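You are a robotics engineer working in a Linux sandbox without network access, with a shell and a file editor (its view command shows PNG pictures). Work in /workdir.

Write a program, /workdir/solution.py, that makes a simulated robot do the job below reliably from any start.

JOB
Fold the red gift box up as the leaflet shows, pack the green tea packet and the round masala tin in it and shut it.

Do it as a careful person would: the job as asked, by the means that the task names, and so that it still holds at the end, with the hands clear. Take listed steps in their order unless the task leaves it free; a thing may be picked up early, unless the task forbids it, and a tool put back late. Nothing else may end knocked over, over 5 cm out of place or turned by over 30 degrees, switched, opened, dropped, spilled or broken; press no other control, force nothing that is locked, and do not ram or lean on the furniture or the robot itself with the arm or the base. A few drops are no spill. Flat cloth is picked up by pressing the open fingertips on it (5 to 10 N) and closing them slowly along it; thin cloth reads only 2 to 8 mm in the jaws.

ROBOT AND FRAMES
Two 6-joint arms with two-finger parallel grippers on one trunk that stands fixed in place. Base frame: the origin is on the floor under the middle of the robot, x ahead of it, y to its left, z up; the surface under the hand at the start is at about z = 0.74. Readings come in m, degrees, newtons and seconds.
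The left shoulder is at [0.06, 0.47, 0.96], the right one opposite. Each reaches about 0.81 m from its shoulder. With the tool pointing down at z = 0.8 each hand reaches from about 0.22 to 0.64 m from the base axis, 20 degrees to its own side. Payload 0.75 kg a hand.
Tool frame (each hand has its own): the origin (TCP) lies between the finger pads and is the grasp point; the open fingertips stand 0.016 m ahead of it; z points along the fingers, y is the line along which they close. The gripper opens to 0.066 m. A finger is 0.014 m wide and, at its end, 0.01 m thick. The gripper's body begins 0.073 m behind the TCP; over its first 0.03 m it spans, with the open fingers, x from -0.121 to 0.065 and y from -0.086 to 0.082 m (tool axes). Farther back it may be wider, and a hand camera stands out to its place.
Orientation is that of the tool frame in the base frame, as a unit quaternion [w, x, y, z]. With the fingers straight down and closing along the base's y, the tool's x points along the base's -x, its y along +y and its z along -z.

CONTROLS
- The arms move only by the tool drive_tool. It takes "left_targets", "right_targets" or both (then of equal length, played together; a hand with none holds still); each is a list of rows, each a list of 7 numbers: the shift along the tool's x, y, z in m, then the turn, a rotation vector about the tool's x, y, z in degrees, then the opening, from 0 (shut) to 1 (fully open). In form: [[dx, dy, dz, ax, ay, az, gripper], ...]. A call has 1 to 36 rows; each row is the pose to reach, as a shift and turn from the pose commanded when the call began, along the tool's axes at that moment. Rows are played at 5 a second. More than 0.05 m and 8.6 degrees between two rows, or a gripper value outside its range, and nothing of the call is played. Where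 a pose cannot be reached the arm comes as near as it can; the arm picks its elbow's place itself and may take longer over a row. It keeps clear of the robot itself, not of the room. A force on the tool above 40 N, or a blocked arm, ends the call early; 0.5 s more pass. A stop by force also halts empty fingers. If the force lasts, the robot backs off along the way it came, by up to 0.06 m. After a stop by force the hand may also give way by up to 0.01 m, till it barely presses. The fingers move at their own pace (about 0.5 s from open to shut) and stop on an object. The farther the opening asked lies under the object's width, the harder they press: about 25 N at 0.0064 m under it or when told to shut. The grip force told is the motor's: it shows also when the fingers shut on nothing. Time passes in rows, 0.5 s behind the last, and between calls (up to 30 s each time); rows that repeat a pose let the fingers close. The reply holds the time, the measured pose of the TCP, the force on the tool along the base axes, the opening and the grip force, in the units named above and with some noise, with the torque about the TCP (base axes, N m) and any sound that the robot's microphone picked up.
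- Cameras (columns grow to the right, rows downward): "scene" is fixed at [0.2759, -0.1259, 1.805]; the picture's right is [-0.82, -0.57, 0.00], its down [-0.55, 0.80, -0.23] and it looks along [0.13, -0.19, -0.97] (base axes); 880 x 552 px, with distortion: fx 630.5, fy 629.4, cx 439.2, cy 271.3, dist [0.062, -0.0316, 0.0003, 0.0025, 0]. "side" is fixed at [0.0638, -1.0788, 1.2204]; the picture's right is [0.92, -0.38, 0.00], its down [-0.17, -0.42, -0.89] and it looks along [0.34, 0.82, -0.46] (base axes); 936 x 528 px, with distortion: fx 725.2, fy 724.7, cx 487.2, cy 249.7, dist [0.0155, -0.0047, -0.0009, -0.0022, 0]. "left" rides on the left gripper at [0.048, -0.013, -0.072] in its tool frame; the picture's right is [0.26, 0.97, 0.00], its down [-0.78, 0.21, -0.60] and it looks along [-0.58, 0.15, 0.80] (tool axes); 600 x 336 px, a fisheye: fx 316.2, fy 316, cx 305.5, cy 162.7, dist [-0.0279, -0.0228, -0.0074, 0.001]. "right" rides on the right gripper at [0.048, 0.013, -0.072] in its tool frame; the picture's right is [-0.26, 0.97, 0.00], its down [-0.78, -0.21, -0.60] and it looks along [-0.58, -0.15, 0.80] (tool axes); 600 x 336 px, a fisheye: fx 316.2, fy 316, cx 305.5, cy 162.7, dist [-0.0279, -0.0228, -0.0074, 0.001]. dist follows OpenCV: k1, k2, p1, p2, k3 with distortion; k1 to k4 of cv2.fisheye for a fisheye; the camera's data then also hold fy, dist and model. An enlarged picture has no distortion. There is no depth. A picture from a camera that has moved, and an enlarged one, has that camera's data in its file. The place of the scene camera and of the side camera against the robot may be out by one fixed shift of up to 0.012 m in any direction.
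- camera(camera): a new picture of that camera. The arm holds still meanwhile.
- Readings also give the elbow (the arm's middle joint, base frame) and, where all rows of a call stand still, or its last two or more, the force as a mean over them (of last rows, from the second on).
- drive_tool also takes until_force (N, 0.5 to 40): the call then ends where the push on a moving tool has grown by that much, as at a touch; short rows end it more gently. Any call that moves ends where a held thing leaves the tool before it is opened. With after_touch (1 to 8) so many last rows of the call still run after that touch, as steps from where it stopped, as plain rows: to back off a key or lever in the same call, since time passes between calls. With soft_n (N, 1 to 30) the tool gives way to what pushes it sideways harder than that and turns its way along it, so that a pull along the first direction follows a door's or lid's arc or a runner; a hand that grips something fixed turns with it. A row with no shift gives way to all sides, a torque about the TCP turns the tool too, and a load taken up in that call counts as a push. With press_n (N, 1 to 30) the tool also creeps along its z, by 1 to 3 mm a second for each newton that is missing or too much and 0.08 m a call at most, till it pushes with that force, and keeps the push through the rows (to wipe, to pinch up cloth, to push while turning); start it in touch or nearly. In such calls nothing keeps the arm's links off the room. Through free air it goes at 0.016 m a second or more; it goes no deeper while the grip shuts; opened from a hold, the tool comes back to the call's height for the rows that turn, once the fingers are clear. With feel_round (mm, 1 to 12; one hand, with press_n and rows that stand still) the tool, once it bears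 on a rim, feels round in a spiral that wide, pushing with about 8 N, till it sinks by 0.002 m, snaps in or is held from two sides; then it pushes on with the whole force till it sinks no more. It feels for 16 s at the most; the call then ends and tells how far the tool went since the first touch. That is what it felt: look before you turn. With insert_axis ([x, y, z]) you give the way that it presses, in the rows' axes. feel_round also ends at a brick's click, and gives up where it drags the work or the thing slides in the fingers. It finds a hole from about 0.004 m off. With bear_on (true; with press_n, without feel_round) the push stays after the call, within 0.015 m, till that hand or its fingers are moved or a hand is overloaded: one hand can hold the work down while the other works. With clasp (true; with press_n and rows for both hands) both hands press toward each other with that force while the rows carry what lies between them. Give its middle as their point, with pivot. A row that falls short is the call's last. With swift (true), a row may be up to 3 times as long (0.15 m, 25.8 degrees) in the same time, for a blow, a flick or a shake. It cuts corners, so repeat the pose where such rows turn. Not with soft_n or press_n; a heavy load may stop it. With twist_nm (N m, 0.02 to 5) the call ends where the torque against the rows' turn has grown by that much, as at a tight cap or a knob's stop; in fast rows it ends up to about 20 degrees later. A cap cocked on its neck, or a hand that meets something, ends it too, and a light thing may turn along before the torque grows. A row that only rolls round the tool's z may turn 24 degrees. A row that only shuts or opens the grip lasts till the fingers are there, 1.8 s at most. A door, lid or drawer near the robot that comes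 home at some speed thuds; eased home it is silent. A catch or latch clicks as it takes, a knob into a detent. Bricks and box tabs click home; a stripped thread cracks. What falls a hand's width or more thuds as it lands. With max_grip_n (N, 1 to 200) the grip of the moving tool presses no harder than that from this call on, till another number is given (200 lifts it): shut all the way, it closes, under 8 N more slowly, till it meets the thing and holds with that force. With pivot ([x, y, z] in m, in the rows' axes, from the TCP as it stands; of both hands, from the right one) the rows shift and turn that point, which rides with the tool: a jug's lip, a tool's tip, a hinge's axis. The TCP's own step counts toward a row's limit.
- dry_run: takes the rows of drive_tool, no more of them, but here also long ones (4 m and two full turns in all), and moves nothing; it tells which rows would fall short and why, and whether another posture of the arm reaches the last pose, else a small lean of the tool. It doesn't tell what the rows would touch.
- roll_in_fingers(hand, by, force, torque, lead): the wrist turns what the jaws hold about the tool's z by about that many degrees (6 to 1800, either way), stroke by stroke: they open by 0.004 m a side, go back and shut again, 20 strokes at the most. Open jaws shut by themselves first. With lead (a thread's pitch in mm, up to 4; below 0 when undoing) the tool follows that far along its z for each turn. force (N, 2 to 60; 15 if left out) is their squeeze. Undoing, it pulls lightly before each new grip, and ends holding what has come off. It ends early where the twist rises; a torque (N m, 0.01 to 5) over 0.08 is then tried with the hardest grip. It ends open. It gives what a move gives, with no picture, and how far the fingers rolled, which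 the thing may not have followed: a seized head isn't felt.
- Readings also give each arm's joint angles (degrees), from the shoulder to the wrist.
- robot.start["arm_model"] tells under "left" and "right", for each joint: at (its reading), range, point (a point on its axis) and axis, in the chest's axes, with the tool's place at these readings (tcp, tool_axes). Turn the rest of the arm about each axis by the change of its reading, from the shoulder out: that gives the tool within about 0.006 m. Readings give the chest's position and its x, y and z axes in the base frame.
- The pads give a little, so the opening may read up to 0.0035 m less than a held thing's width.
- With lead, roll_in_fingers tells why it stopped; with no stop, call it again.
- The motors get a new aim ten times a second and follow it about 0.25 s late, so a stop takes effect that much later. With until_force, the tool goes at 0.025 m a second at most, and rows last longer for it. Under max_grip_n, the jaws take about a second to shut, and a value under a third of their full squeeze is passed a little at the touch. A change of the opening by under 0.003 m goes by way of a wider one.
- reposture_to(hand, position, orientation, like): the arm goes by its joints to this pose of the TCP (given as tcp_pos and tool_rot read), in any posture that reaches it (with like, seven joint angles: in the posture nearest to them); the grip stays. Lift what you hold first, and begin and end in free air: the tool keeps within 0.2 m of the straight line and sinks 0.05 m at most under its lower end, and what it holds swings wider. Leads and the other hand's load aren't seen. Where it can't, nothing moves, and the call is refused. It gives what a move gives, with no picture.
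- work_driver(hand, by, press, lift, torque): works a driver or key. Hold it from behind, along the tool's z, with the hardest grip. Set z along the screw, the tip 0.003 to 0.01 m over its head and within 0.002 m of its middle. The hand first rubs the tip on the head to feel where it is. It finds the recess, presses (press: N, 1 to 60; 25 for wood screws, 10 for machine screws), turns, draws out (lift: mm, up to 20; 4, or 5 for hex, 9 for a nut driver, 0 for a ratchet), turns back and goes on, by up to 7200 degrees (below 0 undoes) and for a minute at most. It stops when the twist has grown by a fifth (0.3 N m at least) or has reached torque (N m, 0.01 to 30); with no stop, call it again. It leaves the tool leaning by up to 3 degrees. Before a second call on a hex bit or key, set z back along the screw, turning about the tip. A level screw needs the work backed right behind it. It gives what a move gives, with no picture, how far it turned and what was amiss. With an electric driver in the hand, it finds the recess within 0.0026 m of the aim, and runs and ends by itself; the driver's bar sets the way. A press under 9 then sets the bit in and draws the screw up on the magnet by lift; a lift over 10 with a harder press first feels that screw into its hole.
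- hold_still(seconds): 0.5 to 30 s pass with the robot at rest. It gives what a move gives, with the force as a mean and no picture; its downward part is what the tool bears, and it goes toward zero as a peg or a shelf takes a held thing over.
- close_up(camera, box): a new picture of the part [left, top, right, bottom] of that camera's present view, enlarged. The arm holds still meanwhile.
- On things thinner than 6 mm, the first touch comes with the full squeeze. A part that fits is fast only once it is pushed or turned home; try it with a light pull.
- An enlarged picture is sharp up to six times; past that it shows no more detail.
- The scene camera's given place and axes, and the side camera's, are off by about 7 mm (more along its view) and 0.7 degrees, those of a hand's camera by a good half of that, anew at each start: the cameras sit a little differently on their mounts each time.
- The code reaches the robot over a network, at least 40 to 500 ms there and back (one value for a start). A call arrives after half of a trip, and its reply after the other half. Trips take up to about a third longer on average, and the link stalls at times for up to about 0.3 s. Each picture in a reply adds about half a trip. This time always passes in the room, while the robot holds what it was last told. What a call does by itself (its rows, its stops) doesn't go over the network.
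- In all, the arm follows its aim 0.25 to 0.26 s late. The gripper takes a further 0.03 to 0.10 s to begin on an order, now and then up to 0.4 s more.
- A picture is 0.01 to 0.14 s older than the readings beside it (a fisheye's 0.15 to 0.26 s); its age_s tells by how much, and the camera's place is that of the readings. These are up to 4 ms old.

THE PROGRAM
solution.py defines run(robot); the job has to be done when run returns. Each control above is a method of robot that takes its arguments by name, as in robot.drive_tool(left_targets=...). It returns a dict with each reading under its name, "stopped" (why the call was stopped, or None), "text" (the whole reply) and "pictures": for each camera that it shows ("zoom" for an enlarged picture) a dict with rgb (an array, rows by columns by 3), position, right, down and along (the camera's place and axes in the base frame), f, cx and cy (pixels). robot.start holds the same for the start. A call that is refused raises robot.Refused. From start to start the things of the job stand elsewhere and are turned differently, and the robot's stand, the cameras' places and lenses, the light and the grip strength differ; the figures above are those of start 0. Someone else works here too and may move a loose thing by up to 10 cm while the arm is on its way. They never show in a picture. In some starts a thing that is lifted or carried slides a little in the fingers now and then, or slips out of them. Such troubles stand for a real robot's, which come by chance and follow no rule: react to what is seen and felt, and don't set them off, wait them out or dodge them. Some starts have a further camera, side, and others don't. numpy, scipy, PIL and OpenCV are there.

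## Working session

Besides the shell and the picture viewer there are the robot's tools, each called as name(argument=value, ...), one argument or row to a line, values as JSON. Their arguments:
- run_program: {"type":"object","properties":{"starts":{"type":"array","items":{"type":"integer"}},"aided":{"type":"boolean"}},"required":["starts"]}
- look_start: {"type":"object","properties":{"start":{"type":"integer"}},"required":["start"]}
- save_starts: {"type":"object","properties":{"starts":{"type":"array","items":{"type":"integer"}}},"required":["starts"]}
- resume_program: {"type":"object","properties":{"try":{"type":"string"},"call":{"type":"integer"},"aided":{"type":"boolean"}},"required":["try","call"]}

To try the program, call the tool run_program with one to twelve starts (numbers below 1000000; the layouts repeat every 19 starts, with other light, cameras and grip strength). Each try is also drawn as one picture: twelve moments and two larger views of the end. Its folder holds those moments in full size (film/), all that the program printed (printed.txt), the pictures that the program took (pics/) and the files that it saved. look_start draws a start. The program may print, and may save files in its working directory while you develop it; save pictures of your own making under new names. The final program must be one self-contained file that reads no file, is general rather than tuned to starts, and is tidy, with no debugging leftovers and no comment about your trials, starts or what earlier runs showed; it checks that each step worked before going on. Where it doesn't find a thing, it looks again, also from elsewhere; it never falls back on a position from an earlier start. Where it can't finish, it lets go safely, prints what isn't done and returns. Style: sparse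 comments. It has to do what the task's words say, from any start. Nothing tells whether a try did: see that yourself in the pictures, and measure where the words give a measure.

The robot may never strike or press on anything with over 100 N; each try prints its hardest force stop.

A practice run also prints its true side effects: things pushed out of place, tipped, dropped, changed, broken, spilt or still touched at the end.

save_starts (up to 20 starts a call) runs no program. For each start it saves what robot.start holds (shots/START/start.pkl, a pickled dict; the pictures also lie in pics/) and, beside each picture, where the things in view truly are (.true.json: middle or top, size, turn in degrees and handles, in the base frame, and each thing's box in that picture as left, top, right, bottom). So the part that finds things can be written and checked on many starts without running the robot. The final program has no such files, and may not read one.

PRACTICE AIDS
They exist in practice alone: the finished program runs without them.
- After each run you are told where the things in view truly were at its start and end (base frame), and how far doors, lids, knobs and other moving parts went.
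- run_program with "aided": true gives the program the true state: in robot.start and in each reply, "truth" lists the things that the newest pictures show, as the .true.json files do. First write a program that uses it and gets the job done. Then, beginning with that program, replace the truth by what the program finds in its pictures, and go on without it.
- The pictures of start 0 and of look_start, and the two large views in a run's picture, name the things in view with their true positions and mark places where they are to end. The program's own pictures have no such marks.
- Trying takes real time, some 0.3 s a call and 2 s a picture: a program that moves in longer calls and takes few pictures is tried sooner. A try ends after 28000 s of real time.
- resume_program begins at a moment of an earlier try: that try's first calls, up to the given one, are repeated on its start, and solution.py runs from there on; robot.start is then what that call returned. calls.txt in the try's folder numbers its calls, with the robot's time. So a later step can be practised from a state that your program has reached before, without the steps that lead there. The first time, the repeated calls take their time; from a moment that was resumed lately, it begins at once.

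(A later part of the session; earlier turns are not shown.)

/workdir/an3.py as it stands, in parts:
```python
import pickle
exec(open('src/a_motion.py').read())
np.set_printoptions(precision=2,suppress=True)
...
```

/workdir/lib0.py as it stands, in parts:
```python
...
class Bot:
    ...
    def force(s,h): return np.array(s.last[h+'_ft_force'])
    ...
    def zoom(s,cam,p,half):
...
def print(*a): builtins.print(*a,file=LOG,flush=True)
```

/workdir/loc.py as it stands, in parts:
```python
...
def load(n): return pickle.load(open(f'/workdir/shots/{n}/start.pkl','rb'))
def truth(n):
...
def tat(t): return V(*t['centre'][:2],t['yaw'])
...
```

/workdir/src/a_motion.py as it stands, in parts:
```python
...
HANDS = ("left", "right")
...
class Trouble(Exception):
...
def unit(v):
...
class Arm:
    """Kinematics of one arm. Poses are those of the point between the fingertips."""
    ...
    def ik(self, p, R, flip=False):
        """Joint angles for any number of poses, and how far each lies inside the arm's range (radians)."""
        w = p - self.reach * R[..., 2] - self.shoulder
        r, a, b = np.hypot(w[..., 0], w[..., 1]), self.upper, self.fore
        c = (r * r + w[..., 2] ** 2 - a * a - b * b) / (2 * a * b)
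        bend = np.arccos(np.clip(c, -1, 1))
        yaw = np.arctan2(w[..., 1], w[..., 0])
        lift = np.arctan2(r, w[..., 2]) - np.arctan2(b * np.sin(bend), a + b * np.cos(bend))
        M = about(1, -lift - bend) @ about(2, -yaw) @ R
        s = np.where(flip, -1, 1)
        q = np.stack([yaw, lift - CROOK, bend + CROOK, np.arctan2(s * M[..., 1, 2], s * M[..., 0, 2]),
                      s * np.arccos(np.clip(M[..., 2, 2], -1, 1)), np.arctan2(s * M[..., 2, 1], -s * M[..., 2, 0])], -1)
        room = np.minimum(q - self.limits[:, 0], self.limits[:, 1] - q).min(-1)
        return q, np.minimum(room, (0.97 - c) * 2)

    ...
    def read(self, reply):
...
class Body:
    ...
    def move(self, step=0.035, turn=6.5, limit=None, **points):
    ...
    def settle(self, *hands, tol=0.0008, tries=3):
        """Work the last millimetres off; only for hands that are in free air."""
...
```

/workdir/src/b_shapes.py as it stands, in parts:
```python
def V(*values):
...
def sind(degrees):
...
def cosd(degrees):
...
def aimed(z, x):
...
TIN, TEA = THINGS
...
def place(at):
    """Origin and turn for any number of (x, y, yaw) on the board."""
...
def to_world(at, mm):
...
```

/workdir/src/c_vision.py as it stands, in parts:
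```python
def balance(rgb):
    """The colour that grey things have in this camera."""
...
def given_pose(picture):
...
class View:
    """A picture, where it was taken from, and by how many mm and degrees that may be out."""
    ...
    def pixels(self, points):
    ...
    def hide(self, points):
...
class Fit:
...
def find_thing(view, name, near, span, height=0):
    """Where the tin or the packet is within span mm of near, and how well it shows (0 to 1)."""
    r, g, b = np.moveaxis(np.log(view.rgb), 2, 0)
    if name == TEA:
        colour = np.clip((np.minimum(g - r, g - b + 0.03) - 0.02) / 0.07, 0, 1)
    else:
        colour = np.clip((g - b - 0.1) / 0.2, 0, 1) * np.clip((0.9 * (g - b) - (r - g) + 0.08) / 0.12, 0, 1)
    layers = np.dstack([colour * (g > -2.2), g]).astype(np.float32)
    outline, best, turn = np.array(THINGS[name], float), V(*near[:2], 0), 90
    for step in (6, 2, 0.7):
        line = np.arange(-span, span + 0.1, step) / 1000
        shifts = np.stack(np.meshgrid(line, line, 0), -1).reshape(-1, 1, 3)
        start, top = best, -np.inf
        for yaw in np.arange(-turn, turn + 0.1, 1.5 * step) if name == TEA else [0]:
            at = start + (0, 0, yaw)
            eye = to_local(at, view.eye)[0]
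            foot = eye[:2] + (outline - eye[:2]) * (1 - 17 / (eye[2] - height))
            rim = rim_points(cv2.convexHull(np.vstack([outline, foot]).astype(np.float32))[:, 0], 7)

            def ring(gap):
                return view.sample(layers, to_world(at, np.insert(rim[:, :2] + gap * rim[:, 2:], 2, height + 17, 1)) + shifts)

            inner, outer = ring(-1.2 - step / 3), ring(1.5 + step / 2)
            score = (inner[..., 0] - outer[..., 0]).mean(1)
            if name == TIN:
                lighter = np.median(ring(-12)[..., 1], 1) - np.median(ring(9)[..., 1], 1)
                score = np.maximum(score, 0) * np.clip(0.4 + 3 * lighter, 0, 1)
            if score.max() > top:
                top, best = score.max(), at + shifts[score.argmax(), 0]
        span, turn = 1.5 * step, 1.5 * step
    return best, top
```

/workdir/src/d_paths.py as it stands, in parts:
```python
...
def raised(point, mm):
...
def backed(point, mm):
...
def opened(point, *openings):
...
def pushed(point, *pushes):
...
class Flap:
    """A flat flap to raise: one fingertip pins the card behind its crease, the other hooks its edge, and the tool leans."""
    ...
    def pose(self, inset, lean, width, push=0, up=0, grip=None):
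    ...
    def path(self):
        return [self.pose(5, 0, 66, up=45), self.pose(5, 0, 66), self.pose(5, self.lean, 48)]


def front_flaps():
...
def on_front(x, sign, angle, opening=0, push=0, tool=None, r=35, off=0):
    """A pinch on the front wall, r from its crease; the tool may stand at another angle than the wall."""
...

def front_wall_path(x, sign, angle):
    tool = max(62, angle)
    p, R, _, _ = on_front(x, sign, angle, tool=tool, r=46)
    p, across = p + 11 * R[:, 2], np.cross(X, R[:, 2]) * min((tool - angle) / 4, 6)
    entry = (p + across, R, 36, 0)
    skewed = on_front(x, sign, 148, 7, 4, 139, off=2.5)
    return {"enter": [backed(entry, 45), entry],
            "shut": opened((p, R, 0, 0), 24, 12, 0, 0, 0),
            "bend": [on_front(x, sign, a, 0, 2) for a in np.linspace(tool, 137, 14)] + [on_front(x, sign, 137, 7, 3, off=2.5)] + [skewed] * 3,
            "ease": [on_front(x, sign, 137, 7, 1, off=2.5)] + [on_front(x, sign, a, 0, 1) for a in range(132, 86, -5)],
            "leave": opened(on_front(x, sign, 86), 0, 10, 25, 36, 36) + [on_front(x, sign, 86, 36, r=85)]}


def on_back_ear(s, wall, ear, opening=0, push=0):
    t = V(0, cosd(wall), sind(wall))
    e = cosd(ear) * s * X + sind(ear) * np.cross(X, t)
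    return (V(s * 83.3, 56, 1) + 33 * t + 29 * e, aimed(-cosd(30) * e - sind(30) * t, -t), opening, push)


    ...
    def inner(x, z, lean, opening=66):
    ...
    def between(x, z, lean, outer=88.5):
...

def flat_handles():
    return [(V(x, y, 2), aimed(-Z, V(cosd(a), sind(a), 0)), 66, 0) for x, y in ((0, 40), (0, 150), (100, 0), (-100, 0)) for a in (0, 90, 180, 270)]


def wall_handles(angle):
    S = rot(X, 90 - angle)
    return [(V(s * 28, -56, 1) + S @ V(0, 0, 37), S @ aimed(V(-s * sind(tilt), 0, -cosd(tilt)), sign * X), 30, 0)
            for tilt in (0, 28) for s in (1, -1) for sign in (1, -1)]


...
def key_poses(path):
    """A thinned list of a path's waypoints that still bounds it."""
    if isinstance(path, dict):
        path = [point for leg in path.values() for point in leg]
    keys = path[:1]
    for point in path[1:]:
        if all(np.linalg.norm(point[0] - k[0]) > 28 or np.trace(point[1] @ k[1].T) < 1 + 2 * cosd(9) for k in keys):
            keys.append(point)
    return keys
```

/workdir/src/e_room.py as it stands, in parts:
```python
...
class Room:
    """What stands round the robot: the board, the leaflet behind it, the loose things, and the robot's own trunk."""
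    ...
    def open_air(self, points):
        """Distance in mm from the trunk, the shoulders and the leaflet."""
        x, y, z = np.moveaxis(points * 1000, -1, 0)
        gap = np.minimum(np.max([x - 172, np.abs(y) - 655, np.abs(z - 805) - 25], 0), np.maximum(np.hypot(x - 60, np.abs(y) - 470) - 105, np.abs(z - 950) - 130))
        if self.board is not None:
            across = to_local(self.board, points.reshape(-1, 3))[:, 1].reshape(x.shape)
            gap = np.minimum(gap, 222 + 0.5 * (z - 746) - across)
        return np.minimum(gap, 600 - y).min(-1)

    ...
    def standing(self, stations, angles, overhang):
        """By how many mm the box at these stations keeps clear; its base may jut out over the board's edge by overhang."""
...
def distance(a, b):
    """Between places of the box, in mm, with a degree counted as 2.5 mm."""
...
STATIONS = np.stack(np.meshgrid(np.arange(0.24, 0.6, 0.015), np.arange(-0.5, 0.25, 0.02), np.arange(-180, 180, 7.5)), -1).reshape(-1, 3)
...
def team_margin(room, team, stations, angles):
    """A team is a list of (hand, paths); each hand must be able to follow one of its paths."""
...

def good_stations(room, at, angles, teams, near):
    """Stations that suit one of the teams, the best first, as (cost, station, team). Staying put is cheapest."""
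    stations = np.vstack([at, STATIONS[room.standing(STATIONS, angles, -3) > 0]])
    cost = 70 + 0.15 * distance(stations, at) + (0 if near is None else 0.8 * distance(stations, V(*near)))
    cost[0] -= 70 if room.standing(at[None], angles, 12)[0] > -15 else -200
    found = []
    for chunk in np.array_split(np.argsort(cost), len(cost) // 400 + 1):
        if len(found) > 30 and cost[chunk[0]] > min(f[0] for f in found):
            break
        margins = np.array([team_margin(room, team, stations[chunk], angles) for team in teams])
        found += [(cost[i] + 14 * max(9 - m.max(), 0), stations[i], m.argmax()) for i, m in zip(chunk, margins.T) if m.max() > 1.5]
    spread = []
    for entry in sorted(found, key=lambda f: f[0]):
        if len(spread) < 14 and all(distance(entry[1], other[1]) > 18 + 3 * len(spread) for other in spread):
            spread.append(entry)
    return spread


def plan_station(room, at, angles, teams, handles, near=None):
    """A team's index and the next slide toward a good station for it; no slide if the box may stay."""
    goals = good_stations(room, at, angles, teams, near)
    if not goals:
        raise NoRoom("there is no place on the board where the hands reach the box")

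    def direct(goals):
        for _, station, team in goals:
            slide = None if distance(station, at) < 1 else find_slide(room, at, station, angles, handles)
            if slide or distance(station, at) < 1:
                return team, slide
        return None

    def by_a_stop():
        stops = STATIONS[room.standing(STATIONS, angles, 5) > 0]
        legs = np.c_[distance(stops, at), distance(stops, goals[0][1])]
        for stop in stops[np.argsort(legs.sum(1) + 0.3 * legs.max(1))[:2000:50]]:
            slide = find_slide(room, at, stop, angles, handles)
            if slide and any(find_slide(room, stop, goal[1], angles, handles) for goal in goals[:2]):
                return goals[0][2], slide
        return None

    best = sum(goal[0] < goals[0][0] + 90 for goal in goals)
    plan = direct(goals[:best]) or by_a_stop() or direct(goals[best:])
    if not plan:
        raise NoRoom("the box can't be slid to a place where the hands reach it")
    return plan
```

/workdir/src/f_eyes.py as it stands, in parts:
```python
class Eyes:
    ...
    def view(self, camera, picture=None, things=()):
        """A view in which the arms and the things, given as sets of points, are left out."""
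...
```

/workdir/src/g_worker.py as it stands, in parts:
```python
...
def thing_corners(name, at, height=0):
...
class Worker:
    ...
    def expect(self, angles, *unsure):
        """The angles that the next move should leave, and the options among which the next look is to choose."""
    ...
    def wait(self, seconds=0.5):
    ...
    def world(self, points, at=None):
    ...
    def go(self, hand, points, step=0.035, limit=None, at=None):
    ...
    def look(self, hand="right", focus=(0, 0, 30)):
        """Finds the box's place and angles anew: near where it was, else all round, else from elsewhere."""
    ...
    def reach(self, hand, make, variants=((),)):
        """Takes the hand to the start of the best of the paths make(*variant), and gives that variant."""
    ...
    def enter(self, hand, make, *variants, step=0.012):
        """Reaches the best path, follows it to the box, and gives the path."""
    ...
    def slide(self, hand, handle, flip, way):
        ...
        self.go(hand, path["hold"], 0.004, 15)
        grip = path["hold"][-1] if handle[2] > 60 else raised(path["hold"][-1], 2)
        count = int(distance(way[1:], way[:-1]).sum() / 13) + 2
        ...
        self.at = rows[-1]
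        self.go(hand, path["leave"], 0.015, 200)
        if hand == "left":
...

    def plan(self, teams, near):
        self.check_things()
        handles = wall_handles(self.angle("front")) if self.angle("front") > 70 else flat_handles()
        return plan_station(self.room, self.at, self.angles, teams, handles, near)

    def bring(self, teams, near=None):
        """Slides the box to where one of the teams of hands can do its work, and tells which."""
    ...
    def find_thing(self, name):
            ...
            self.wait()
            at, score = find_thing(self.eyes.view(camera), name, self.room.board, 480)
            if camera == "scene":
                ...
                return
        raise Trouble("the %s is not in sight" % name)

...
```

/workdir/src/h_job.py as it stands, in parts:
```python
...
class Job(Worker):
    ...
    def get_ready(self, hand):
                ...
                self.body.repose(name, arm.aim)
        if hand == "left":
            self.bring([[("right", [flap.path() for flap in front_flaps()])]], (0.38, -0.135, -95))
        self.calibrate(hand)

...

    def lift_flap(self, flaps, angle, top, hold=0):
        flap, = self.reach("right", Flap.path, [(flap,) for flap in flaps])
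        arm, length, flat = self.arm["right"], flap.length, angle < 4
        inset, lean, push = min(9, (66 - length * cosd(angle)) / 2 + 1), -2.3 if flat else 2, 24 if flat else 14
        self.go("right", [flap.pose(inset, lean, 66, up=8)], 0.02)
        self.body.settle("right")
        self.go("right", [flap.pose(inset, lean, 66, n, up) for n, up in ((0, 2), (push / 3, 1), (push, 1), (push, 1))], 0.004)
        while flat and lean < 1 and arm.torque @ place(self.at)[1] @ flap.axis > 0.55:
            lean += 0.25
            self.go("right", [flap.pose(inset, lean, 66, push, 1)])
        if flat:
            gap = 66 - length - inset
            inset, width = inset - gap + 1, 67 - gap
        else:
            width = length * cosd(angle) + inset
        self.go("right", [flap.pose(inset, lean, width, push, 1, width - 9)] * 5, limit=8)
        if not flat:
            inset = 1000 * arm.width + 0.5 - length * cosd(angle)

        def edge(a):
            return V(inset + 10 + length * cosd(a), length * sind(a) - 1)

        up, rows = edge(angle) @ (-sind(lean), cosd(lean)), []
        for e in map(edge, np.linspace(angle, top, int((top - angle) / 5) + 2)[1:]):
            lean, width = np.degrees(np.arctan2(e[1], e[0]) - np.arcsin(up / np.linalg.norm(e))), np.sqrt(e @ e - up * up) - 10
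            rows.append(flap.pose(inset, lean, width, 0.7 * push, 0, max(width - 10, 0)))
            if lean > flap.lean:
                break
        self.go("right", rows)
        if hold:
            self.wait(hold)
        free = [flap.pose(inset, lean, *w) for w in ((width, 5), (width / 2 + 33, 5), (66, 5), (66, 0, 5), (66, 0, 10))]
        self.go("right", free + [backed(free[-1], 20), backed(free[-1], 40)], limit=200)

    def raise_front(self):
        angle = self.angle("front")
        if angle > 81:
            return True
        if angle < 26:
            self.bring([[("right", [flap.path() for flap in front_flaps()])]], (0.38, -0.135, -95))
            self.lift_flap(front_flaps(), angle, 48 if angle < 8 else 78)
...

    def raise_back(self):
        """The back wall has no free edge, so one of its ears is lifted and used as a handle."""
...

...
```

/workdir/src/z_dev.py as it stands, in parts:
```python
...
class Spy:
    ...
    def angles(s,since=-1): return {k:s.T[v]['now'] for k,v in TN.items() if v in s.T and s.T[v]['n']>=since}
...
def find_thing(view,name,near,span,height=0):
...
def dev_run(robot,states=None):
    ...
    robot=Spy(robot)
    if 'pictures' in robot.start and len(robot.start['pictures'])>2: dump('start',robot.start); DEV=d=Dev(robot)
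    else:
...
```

View /workdir/v/m.png

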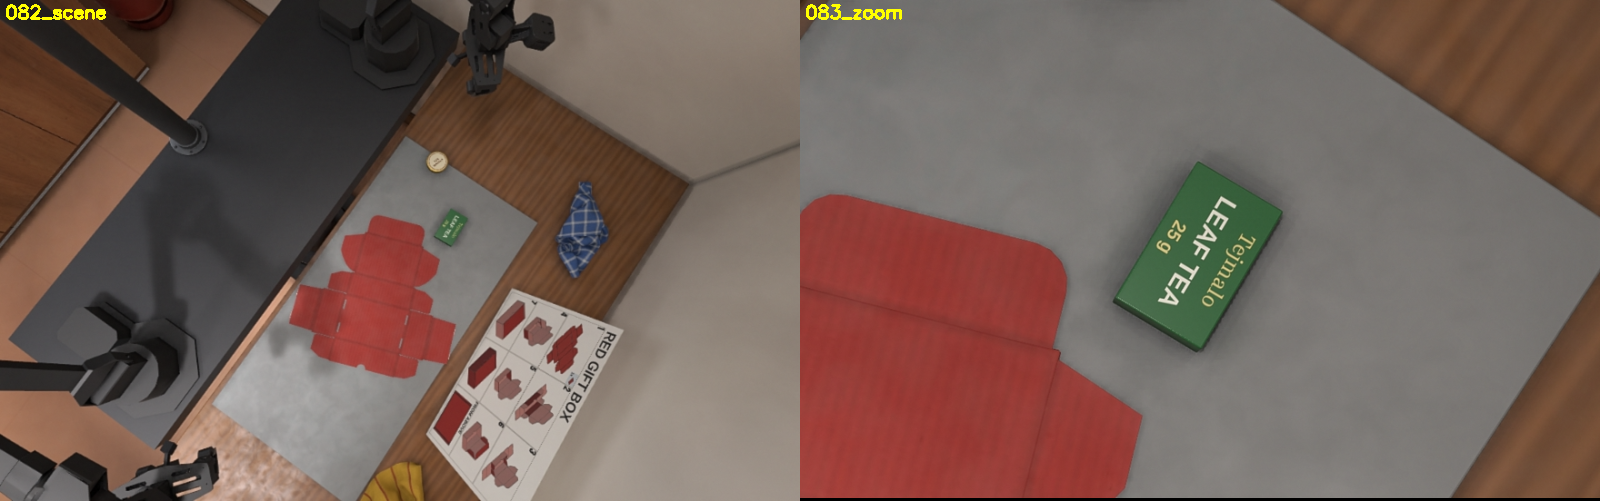

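```bash
cd /workdir; cat > t15.py <<'EOF'
from loc import *
ims=[]
for n in range(38):
    s=load(n); T=truth(n); pic=s['pictures']['scene']; v=View(pic,*given_pose(pic),balance(pic['rgb']),(1,1))
    if TIN not in T: continue
    t=tat(T[TIN]); uv=v.pixels(to_world(t,V(0,0,17)))[0].astype(int)
    im=np.pad(pic['rgb'],((30,30),(30,30),(0,0)))[uv[1]+30-24:uv[1]+30+24,uv[0]+30-24:uv[0]+30+24]
    im=cv2.resize(im[...,::-1],None,fx=3,fy=3,interpolation=cv2.INTER_CUBIC); at,sc=find_thing(v,TIN,t,36)
    cv2.putText(im,'%d %.2f'%(n,sc),(2,14),0,0.5,(0,255,255)); ims.append(im)
ims+=[ims[0]*0]*(-len(ims)%10)
cv2.imwrite('v/m.png',np.vstack([np.hstack(ims[i:i+10]) for i in range(0,len(ims),10)]))
EOF
OMP_NUM_THREADS=1 python3 t15.py
```

```text
(no output)
```

View /workdir/v/m.png

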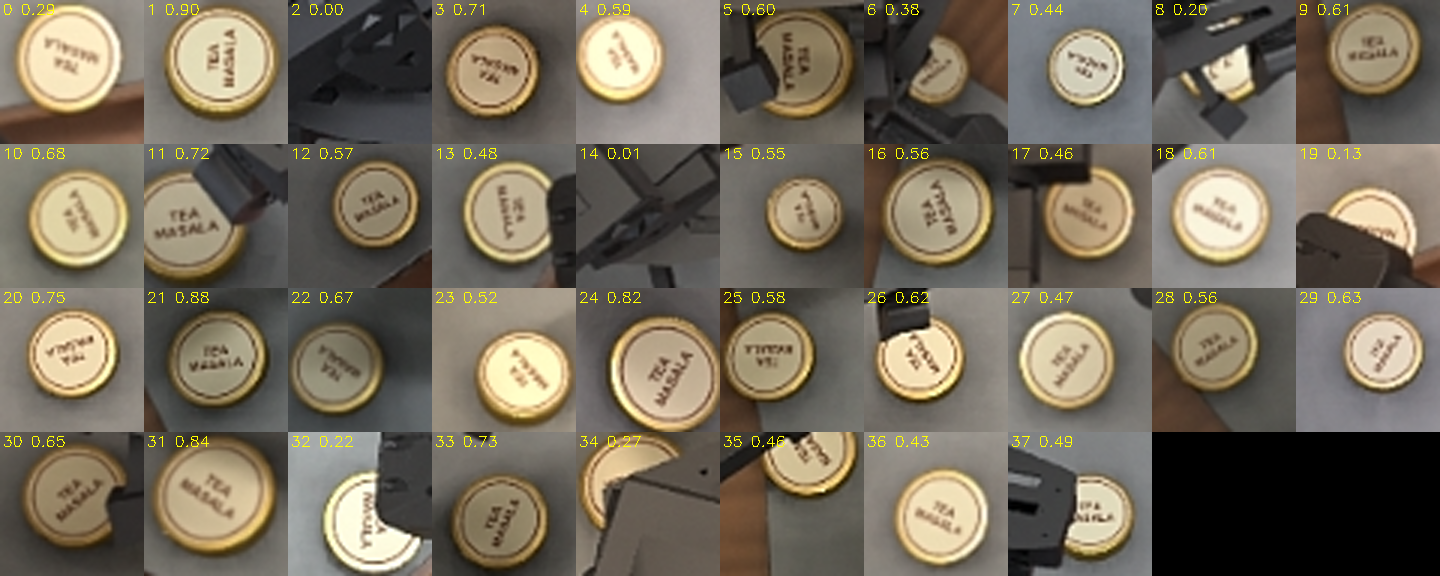

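```bash
cd /workdir; python3 - <<'EOF'
import re
def sub(f,a,b,n=1):
    s=open(f).read(); assert s.count(a)>=1,(f,a); open(f,'w').write(s.replace(a,b) if n==0 else s.replace(a,b,n))
sub('src/a_motion.py',"room = np.minimum(q - self.limits[:, 0], self.limits[:, 1] - q).min(-1)","room = np.minimum(q - self.offset - self.limits[:, 0], self.limits[:, 1] - q + self.offset).min(-1)")
sub('src/d_paths.py',"self.pose(5, self.lean, 48)]","self.pose(5, self.lean + 5, 48)]")
sub('src/d_paths.py','''def front_wall_path(x, sign, angle):
    tool = max(62, angle)''','''def front_wall_path(x, sign, angle, whole):
    """The wall is bent well past upright, since it springs back; or only far enough to serve as a handle."""
    tool, rest = max(62, angle), 86 if whole else 68''')
sub('src/d_paths.py','''    skewed = on_front(x, sign, 148, 7, 4, 139, off=2.5)
''','''    last, skewed = on_front(x, sign, 137, 7, 3, off=2.5), on_front(x, sign, 148, 7, 4, 139, off=2.5)
    arc = [on_front(x, sign, a, 0, 2) for a in np.arange(tool, 138 if whole else 110, 5)]
''')
s=open('src/d_paths.py').read()
a=s.index('            "bend": [on_front(x, sign, a, 0, 2) for a in np.linspace(tool'); b=s.index('def on_back_ear')
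s=s[:a]+'''            "bend": arc + [last, skewed, skewed, skewed] * whole,
            "ease": pushed(last, 1) * whole + [on_front(x, sign, a, 0, 1) for a in range(132 if whole else 103, rest, -5)],
            "leave": opened(on_front(x, sign, rest), 0, 10, 25, 36, 36) + [on_front(x, sign, rest, 36, r=85)]}


'''+s[b:]
a=s.index('def flat_handles'); b=s.index('def wall_handles')
s=s[:a]+'''def flat_handles():
    return [(V(x, y, 2), aimed(-Z, V(cosd(a), sind(a), 0)), 66, 0) for x, y in ((0, 10), (0, 160), (115, 0), (-115, 0)) for a in (0, 90, 180, 270)]


'''+s[b:]
a=s.index('    if isinstance(path, dict):\n        path = [point for leg'); b=s.index('        if all(np.linalg.norm(point[0] - k[0]) > 28')
s=s[:a]+'''    legs = list(path.values()) if isinstance(path, dict) else [path]
    keys = legs[0][:1]
    for point, last in ((point, point is leg[-1]) for leg in legs for point in leg):
        apart, turned = (6, 2) if last else (28, 9)
        if all(np.linalg.norm(point[0] - k[0]) > apart or np.trace(point[1] @ k[1].T) < 1 + 2 * cosd(turned) for k in keys):
            keys.append(point)
    return keys
'''
open('src/d_paths.py','w').write(s)

sub('src/e_room.py',"np.abs(z - 805) - 25]","np.abs(z - 813) - 33]")
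sub('src/e_room.py','''def good_stations(room, at, angles, teams, near):
    """Stations that suit one of the teams, the best first, as (cost, station, team). Staying put is cheapest."""
    stations = np.vstack([at, STATIONS[room.standing(STATIONS, angles, -3) > 0]])''','''def has_handle(angles):
    return angles.get("front", 0) > 50


def open_stations(room, at, angles, overhang):
    """The places that the box can be slid to. Without a wall to hold it by, it can't be turned."""
    stations = STATIONS if has_handle(angles) else np.insert(STATIONS[STATIONS[:, 2] == 0, :2], 2, at[2], 1)
    return stations[room.standing(stations, angles, overhang) > 0]


def good_stations(room, at, angles, teams, near):
    """Stations that suit one of the teams, the best first, as (cost, station, team). Staying put is cheapest."""
    stations = np.vstack([at, open_stations(room, at, angles, -3)])''')
sub('src/e_room.py',"stops = STATIONS[room.standing(STATIONS, angles, 5) > 0]","stops = open_stations(room, at, angles, 5)")
sub('src/e_room.py',"def plan_station(room, at, angles, teams, handles, near=None):","def plan_station(room, at, angles, teams, near=None):")
sub('src/e_room.py',"    goals = good_stations(room, at, angles, teams, near)\n","    goals, handles = good_stations(room, at, angles, teams, near), wall_handles(angles[\"front\"]) if has_handle(angles) else flat_handles()\n")
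sub('src/g_worker.py','''        handles = wall_handles(self.angle("front")) if self.angle("front") > 70 else flat_handles()
        return plan_station(self.room, self.at, self.angles, teams, handles, near)''','''        return plan_station(self.room, self.at, self.angles, teams, near)''')
s=open('src/g_worker.py').read()
a=s.index('        grip = path["hold"][-1] if handle[2] > 60'); b=s.index('        self.go(hand, path["leave"], 0.015, 200)')
s=s[:a]+'''        grip = raised(path["hold"][-1], 2) if has_handle(self.angles) else path["hold"][-1]
        count = int(distance(way[1:], way[:-1]).sum() / 13) + 2
        rows = np.array([np.interp(np.linspace(0, 1, count), np.linspace(0, 1, len(way)), column) for column in way.T]).T
        points = [self.world([grip], at)[0] for at in rows]
        # A pressed blank drags on the board, and the arm must lead by that force.
        points = [(*b[:3], b[3] - 0.3 * b[3][2] * unit(b[0] - a[0])) for a, b in zip(points, points[1:])]
        try:
            self.body.move(**{hand: points + points[-1:]})
        finally:
            p, R = self.arm[hand].pose()
            self.at = min(rows, key=lambda at: sum(np.linalg.norm(a - b) * w for a, b, w in zip(self.world([grip], at)[0], (p, R), (1, 0.1))))
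'''+s[b:]
a=s.index('            at, score = find_thing(self.eyes.view(camera), name, self.room.board, 480)'); b=s.index('        raise Trouble("the %s is not in sight" % name)')
s=s[:a]+'''            view = self.eyes.view(camera)
            for _ in range(3 if camera == "scene" else 1):
                at, score = find_thing(view, name, self.room.board, 480)
                view.hide(thing_corners(name, at))
                if camera == "scene":
                    at, score = find_thing(self.eyes.zoom(to_world(at, V((-60, -60, 17), (60, 60, 17)))), name, at, 24)
                if score > 0.45:
                    self.room.things[name] = at
                    return
'''+s[b:]
open('src/g_worker.py','w').write(s)
sub('src/c_vision.py',"np.clip((0.9 * (g - b) - (r - g) + 0.08) / 0.12, 0, 1)\n    layers = np.dstack([colour * (g > -2.2), g]).astype(np.float32)\n","np.clip((0.9 * (g - b) - (r - g) + 0.08) / 0.12, 0, 1) * (r > g - 0.12)\n    colour = (colour * (g > -2.2) * view.free).astype(np.float32)\n")
sub('src/c_vision.py',"        start, top = best, -np.inf\n        for yaw in np.arange(-turn, turn + 0.1, 1.5","        start, top = best, -np.inf\n        layers = np.dstack([cv2.dilate(colour, None, iterations=int(step > 5 and name == TIN)), colour, g])\n        for yaw in np.arange(-turn, turn + 0.1, 1.5")
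sub('src/c_vision.py',"(inner[..., 0] - outer[..., 0]).mean(1)","(inner[..., 0] - outer[..., 1]).mean(1)")
sub('src/c_vision.py',"np.median(ring(-12)[..., 1], 1) - np.median(ring(9)[..., 1], 1)","np.median(ring(-12)[..., 2], 1) - np.median(ring(9)[..., 2], 1)")

s=open('src/h_job.py').read()
a=s.index('    def lift_flap'); b=s.index('    def raise_back')
s=s[:a]+'''    def lift_flap(self, flaps, angle, top, hold=0):
        flap, = self.reach("right", Flap.path, [(flap,) for flap in flaps])
        arm, length, flat = self.arm["right"], flap.length, angle < 4
        inset, lean, push = min(9, (66 - length * cosd(angle)) / 2 + 1), -2 if flat else -0.5, 19
        self.go("right", [flap.pose(inset, lean, 66, up=9)], 0.02)
        self.body.settle("right")
        self.go("right", [flap.pose(inset, lean, 66, n, up) for n, up in ((0, 2), (push / 3, 0.5), (push, 0), (push, 0))], 0.004)
        # The tool rocks till the pinning finger bears most of a load that the squeeze can't make slip.
        for k in range(10):
            pinned = k > 0 and arm.torque @ place(self.at)[1] @ flap.axis < -0.05
            if pinned and arm.force[2] > 19:
                break
            lean, push = lean + 0.25 * (not pinned), min(push + 0.7 * (22 - arm.force[2]) * (k > 0), 34)
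            self.go("right", [flap.pose(inset, lean, 66, push)])
        self.go("right", [flap.pose(inset, lean, 66, push, 0, length * cosd(angle) + inset - 10)] * 6, limit=9)
        inset = np.clip(1000 * arm.width + 1.5 - length * cosd(angle), 0, 14)

        def edge(a):
            return V(inset + 10 + length * cosd(a), length * sind(a) - 1)

        up, rows = edge(angle) @ (-sind(lean), cosd(lean)), []
        for e in map(edge, np.arange(angle, top, 1.35 if flat else 2.4)):
            lean, width = np.degrees(np.arctan2(e[1], e[0]) - np.arcsin(up / np.linalg.norm(e))), np.sqrt(e @ e - up * up) - 10
            rows.append(flap.pose(inset, lean, width, push, 0, max(width - 11, 0)))
            if lean > flap.lean:
                break
        self.go("right", rows)
        if hold:
            self.wait(hold)
        free = [flap.pose(inset, lean, *w) for w in ((width, 5), (width / 2 + 33, 5), (66, 5), (66, 0, 5), (66, 0, 10))]
        self.go("right", free + [backed(free[-1], 20), backed(free[-1], 40)], limit=200)

    def raise_front(self):
        angle = self.angle("front")
        if angle > 81:
            return True

        def ways(whole):
            return [(x, sign, angle, whole) for x in (40, -40) for sign in (1, -1)]

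        def team(whole):
            return [("right", [front_wall_path(*way) for way in ways(whole)])]

        if angle < 26:
            self.bring([[("right", [flap.path() for flap in front_flaps()])] + team(False)])
            self.lift_flap(front_flaps(), angle, 48 if angle < 8 else 80, 1)
            self.expect({"front": angle + 15}, between("front", 0, 60))
        else:
            whole = has_handle(self.angles) or team_margin(self.room, team(True), self.at[None], self.angles)[0] > 3
            self.bring([team(whole)], (0.35, -0.15, -104) if whole else None)
            path = self.enter("right", front_wall_path, *ways(whole))
            self.expect({"front": 86 if whole else 62}, between("front", 0, 100))
            self.go("right", path["shut"] + path["bend"], 0.008)
            self.wait(5)
            self.go("right", path["ease"] + path["leave"], 0.02)
        self.look(focus=(0, -40, 20))

'''+s[b:]
s=s.replace('''        if hand == "left":
            self.bring([[("right", [flap.path() for flap in front_flaps()])]], (0.38, -0.135, -95))
''','')
s=s.replace("moves=7","moves=10")
s=s.replace("whole = has_handle(self.angles) or team_margin(self.room, team(True), self.at[None], self.angles)[0] > 3","whole = bool(has_handle(self.angles) or team_margin(self.room, team(True), self.at[None], self.angles)[0] > 3)")
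open('src/h_job.py','w').write(s)
EOF
cat > t16.py <<'EOF'
from loc import *
for n in range(19):
    s=load(n); T=truth(n); arms={h:Arm(s,h) for h in HANDS}; room=Room(arms); room.board=tat(T['grey work board']); at=tat(T['red gift box'])
    if place(room.board)[1][:2,1]@room.board[:2]<0: room.board[2]+=180
    out=[]
    for h in ('right','left'):
      for paths in ([f.path() for f in front_flaps()],*[[front_wall_path(x,sg,30,w) for x in (40,-40) for sg in (1,-1)] for w in (False,True)]):
        out.append(round(team_margin(room,[(h,paths)],at[None],{})[0]))
    print(n,at,out,'standing',room.standing(at[None],{},12).round())
pic=cv2.imread('runs/066_start6/pics/082_scene.png')[...,::-1]; j=json.load(open('runs/066_start6/pics/082_scene.json')); print(j.keys())
EOF
OMP_NUM_THREADS=1 python3 t16.py
```

```text
0 [  0.369  -0.361 130.   ] [33, 14, 9, -272, -9, -9] standing [1.]
1 [   0.402   -0.178 -112.   ] [12, 9, 6, -9, -9, -9] standing [-2.]
2 [  0.325  -0.111 -90.   ] [-6, -9, -9, -9, -7, -9] standing [20.]
3 [  0.384  -0.132 -90.   ] [4, -9, -7, -9, -9, -9] standing [20.]
4 [   0.424   -0.071 -139.   ] [18, 13, 13, -9, -9, -9] standing [19.]
5 [   0.374   -0.143 -131.   ] [17, 17, 15, -9, -9, -9] standing [7.]
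6 [ 0.413 -0.12  21.   ] [16, 32, 11, -9, -9, -9] standing [9.]
7 [   0.388   -0.01  -141.   ] [14, -9, -9, -9, 2, -9] standing [16.]
8 [  0.334  -0.082 -90.   ] [-6, -9, -5, -9, -9, -9] standing [20.]
9 [  0.329  -0.091 -90.   ] [-6, -9, -1, -9, -9, -9] standing [20.]
10 [   0.303   -0.187 -158.   ] [28, 21, 21, -9, -9, -9] standing [7.]
11 [  0.348  -0.203 -70.   ] [10, -9, -9, -9, -9, -9] standing [2.]
12 [  0.376  -0.108 -92.   ] [6, -9, -9, -9, -9, -9] standing [14.]
13 [  0.417  -0.319 160.   ] [34, 20, 17, -303, -9, -9] standing [-2.]
14 [  0.383  -0.117 -90.   ] [4, -9, -9, -9, -9, -9] standing [20.]
15 [  0.458  -0.163 153.   ] [11, -9, -9, -151, -9, -9] standing [12.]
16 [  0.384  -0.132 -90.   ] [4, -9, -7, -9, -9, -9] standing [20.]
17 [  0.391  -0.117 -97.   ] [5, -6, -9, -9, -9, -9] standing [9.]
18 [  0.384  -0.132 -90.   ] [4, -9, -7, -9, -9, -9] standing [20.]
dict_keys(['position', 'right', 'down', 'along', 'f', 'cx', 'cy', 'fy', 'dist', 'model', 'age_s'])
```

```bash
cd /workdir; ls; wc src/*; cat mk.sh
```

```text
an1.py
an2.py
an3.py
an4.py
calib
e1.py
e10.py
e11.py
e12.py
e13.py
e14.py
e15.py
e16.py
e17.py
e18.py
e19.py
e2.py
e20.py
e21.py
e22.py
e23.py
e24.py
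e25.py
e26.py
e27.py
e28.py
e29.py
e3.py
e30.py
e31.py
e32.py
e33.py
e34.py
e35.py
e36.py
e37.py
e38.py
e39.py
e4.py
e40.py
e41.py
e42.py
e43.py
e44.py
e5.py
e50.py
e51.py
e52.py
e53.py
e54.py
e55.py
e6.py
e7.py
e8.py
e9.py
fits.pkl
kin.py
lg.sh
lib0.py
loc.py
log.txt
mk.sh
mkcal.py
mock.py
montage.py
pics
rect.py
runs
shots
solution.py
src
src_old_dev.py
start0
t1.py
t10.py
t10b.py
t11.py
t12.py
t13.py
t14.py
t15.py
t16.py
t2.py
t3.py
t4.py
t5.py
t6.py
t7.py
t8.py
t9.py
v
vis.py
   276   1602  11636 src/a_motion.py
   136    745   5318 src/b_shapes.py
   274   2189  15422 src/c_vision.py
   314   2461  15172 src/d_paths.py
   228   1551  11994 src/e_room.py
    91    615   5059 src/f_eyes.py
   338   1855  16379 src/g_worker.py
   433   2326  21802 src/h_job.py
   126    535   8154 src/z_dev.py
  2216  13879 110936 total
cat src/[a-y]_*.py src/z_dev.py $1 > solution.py
```

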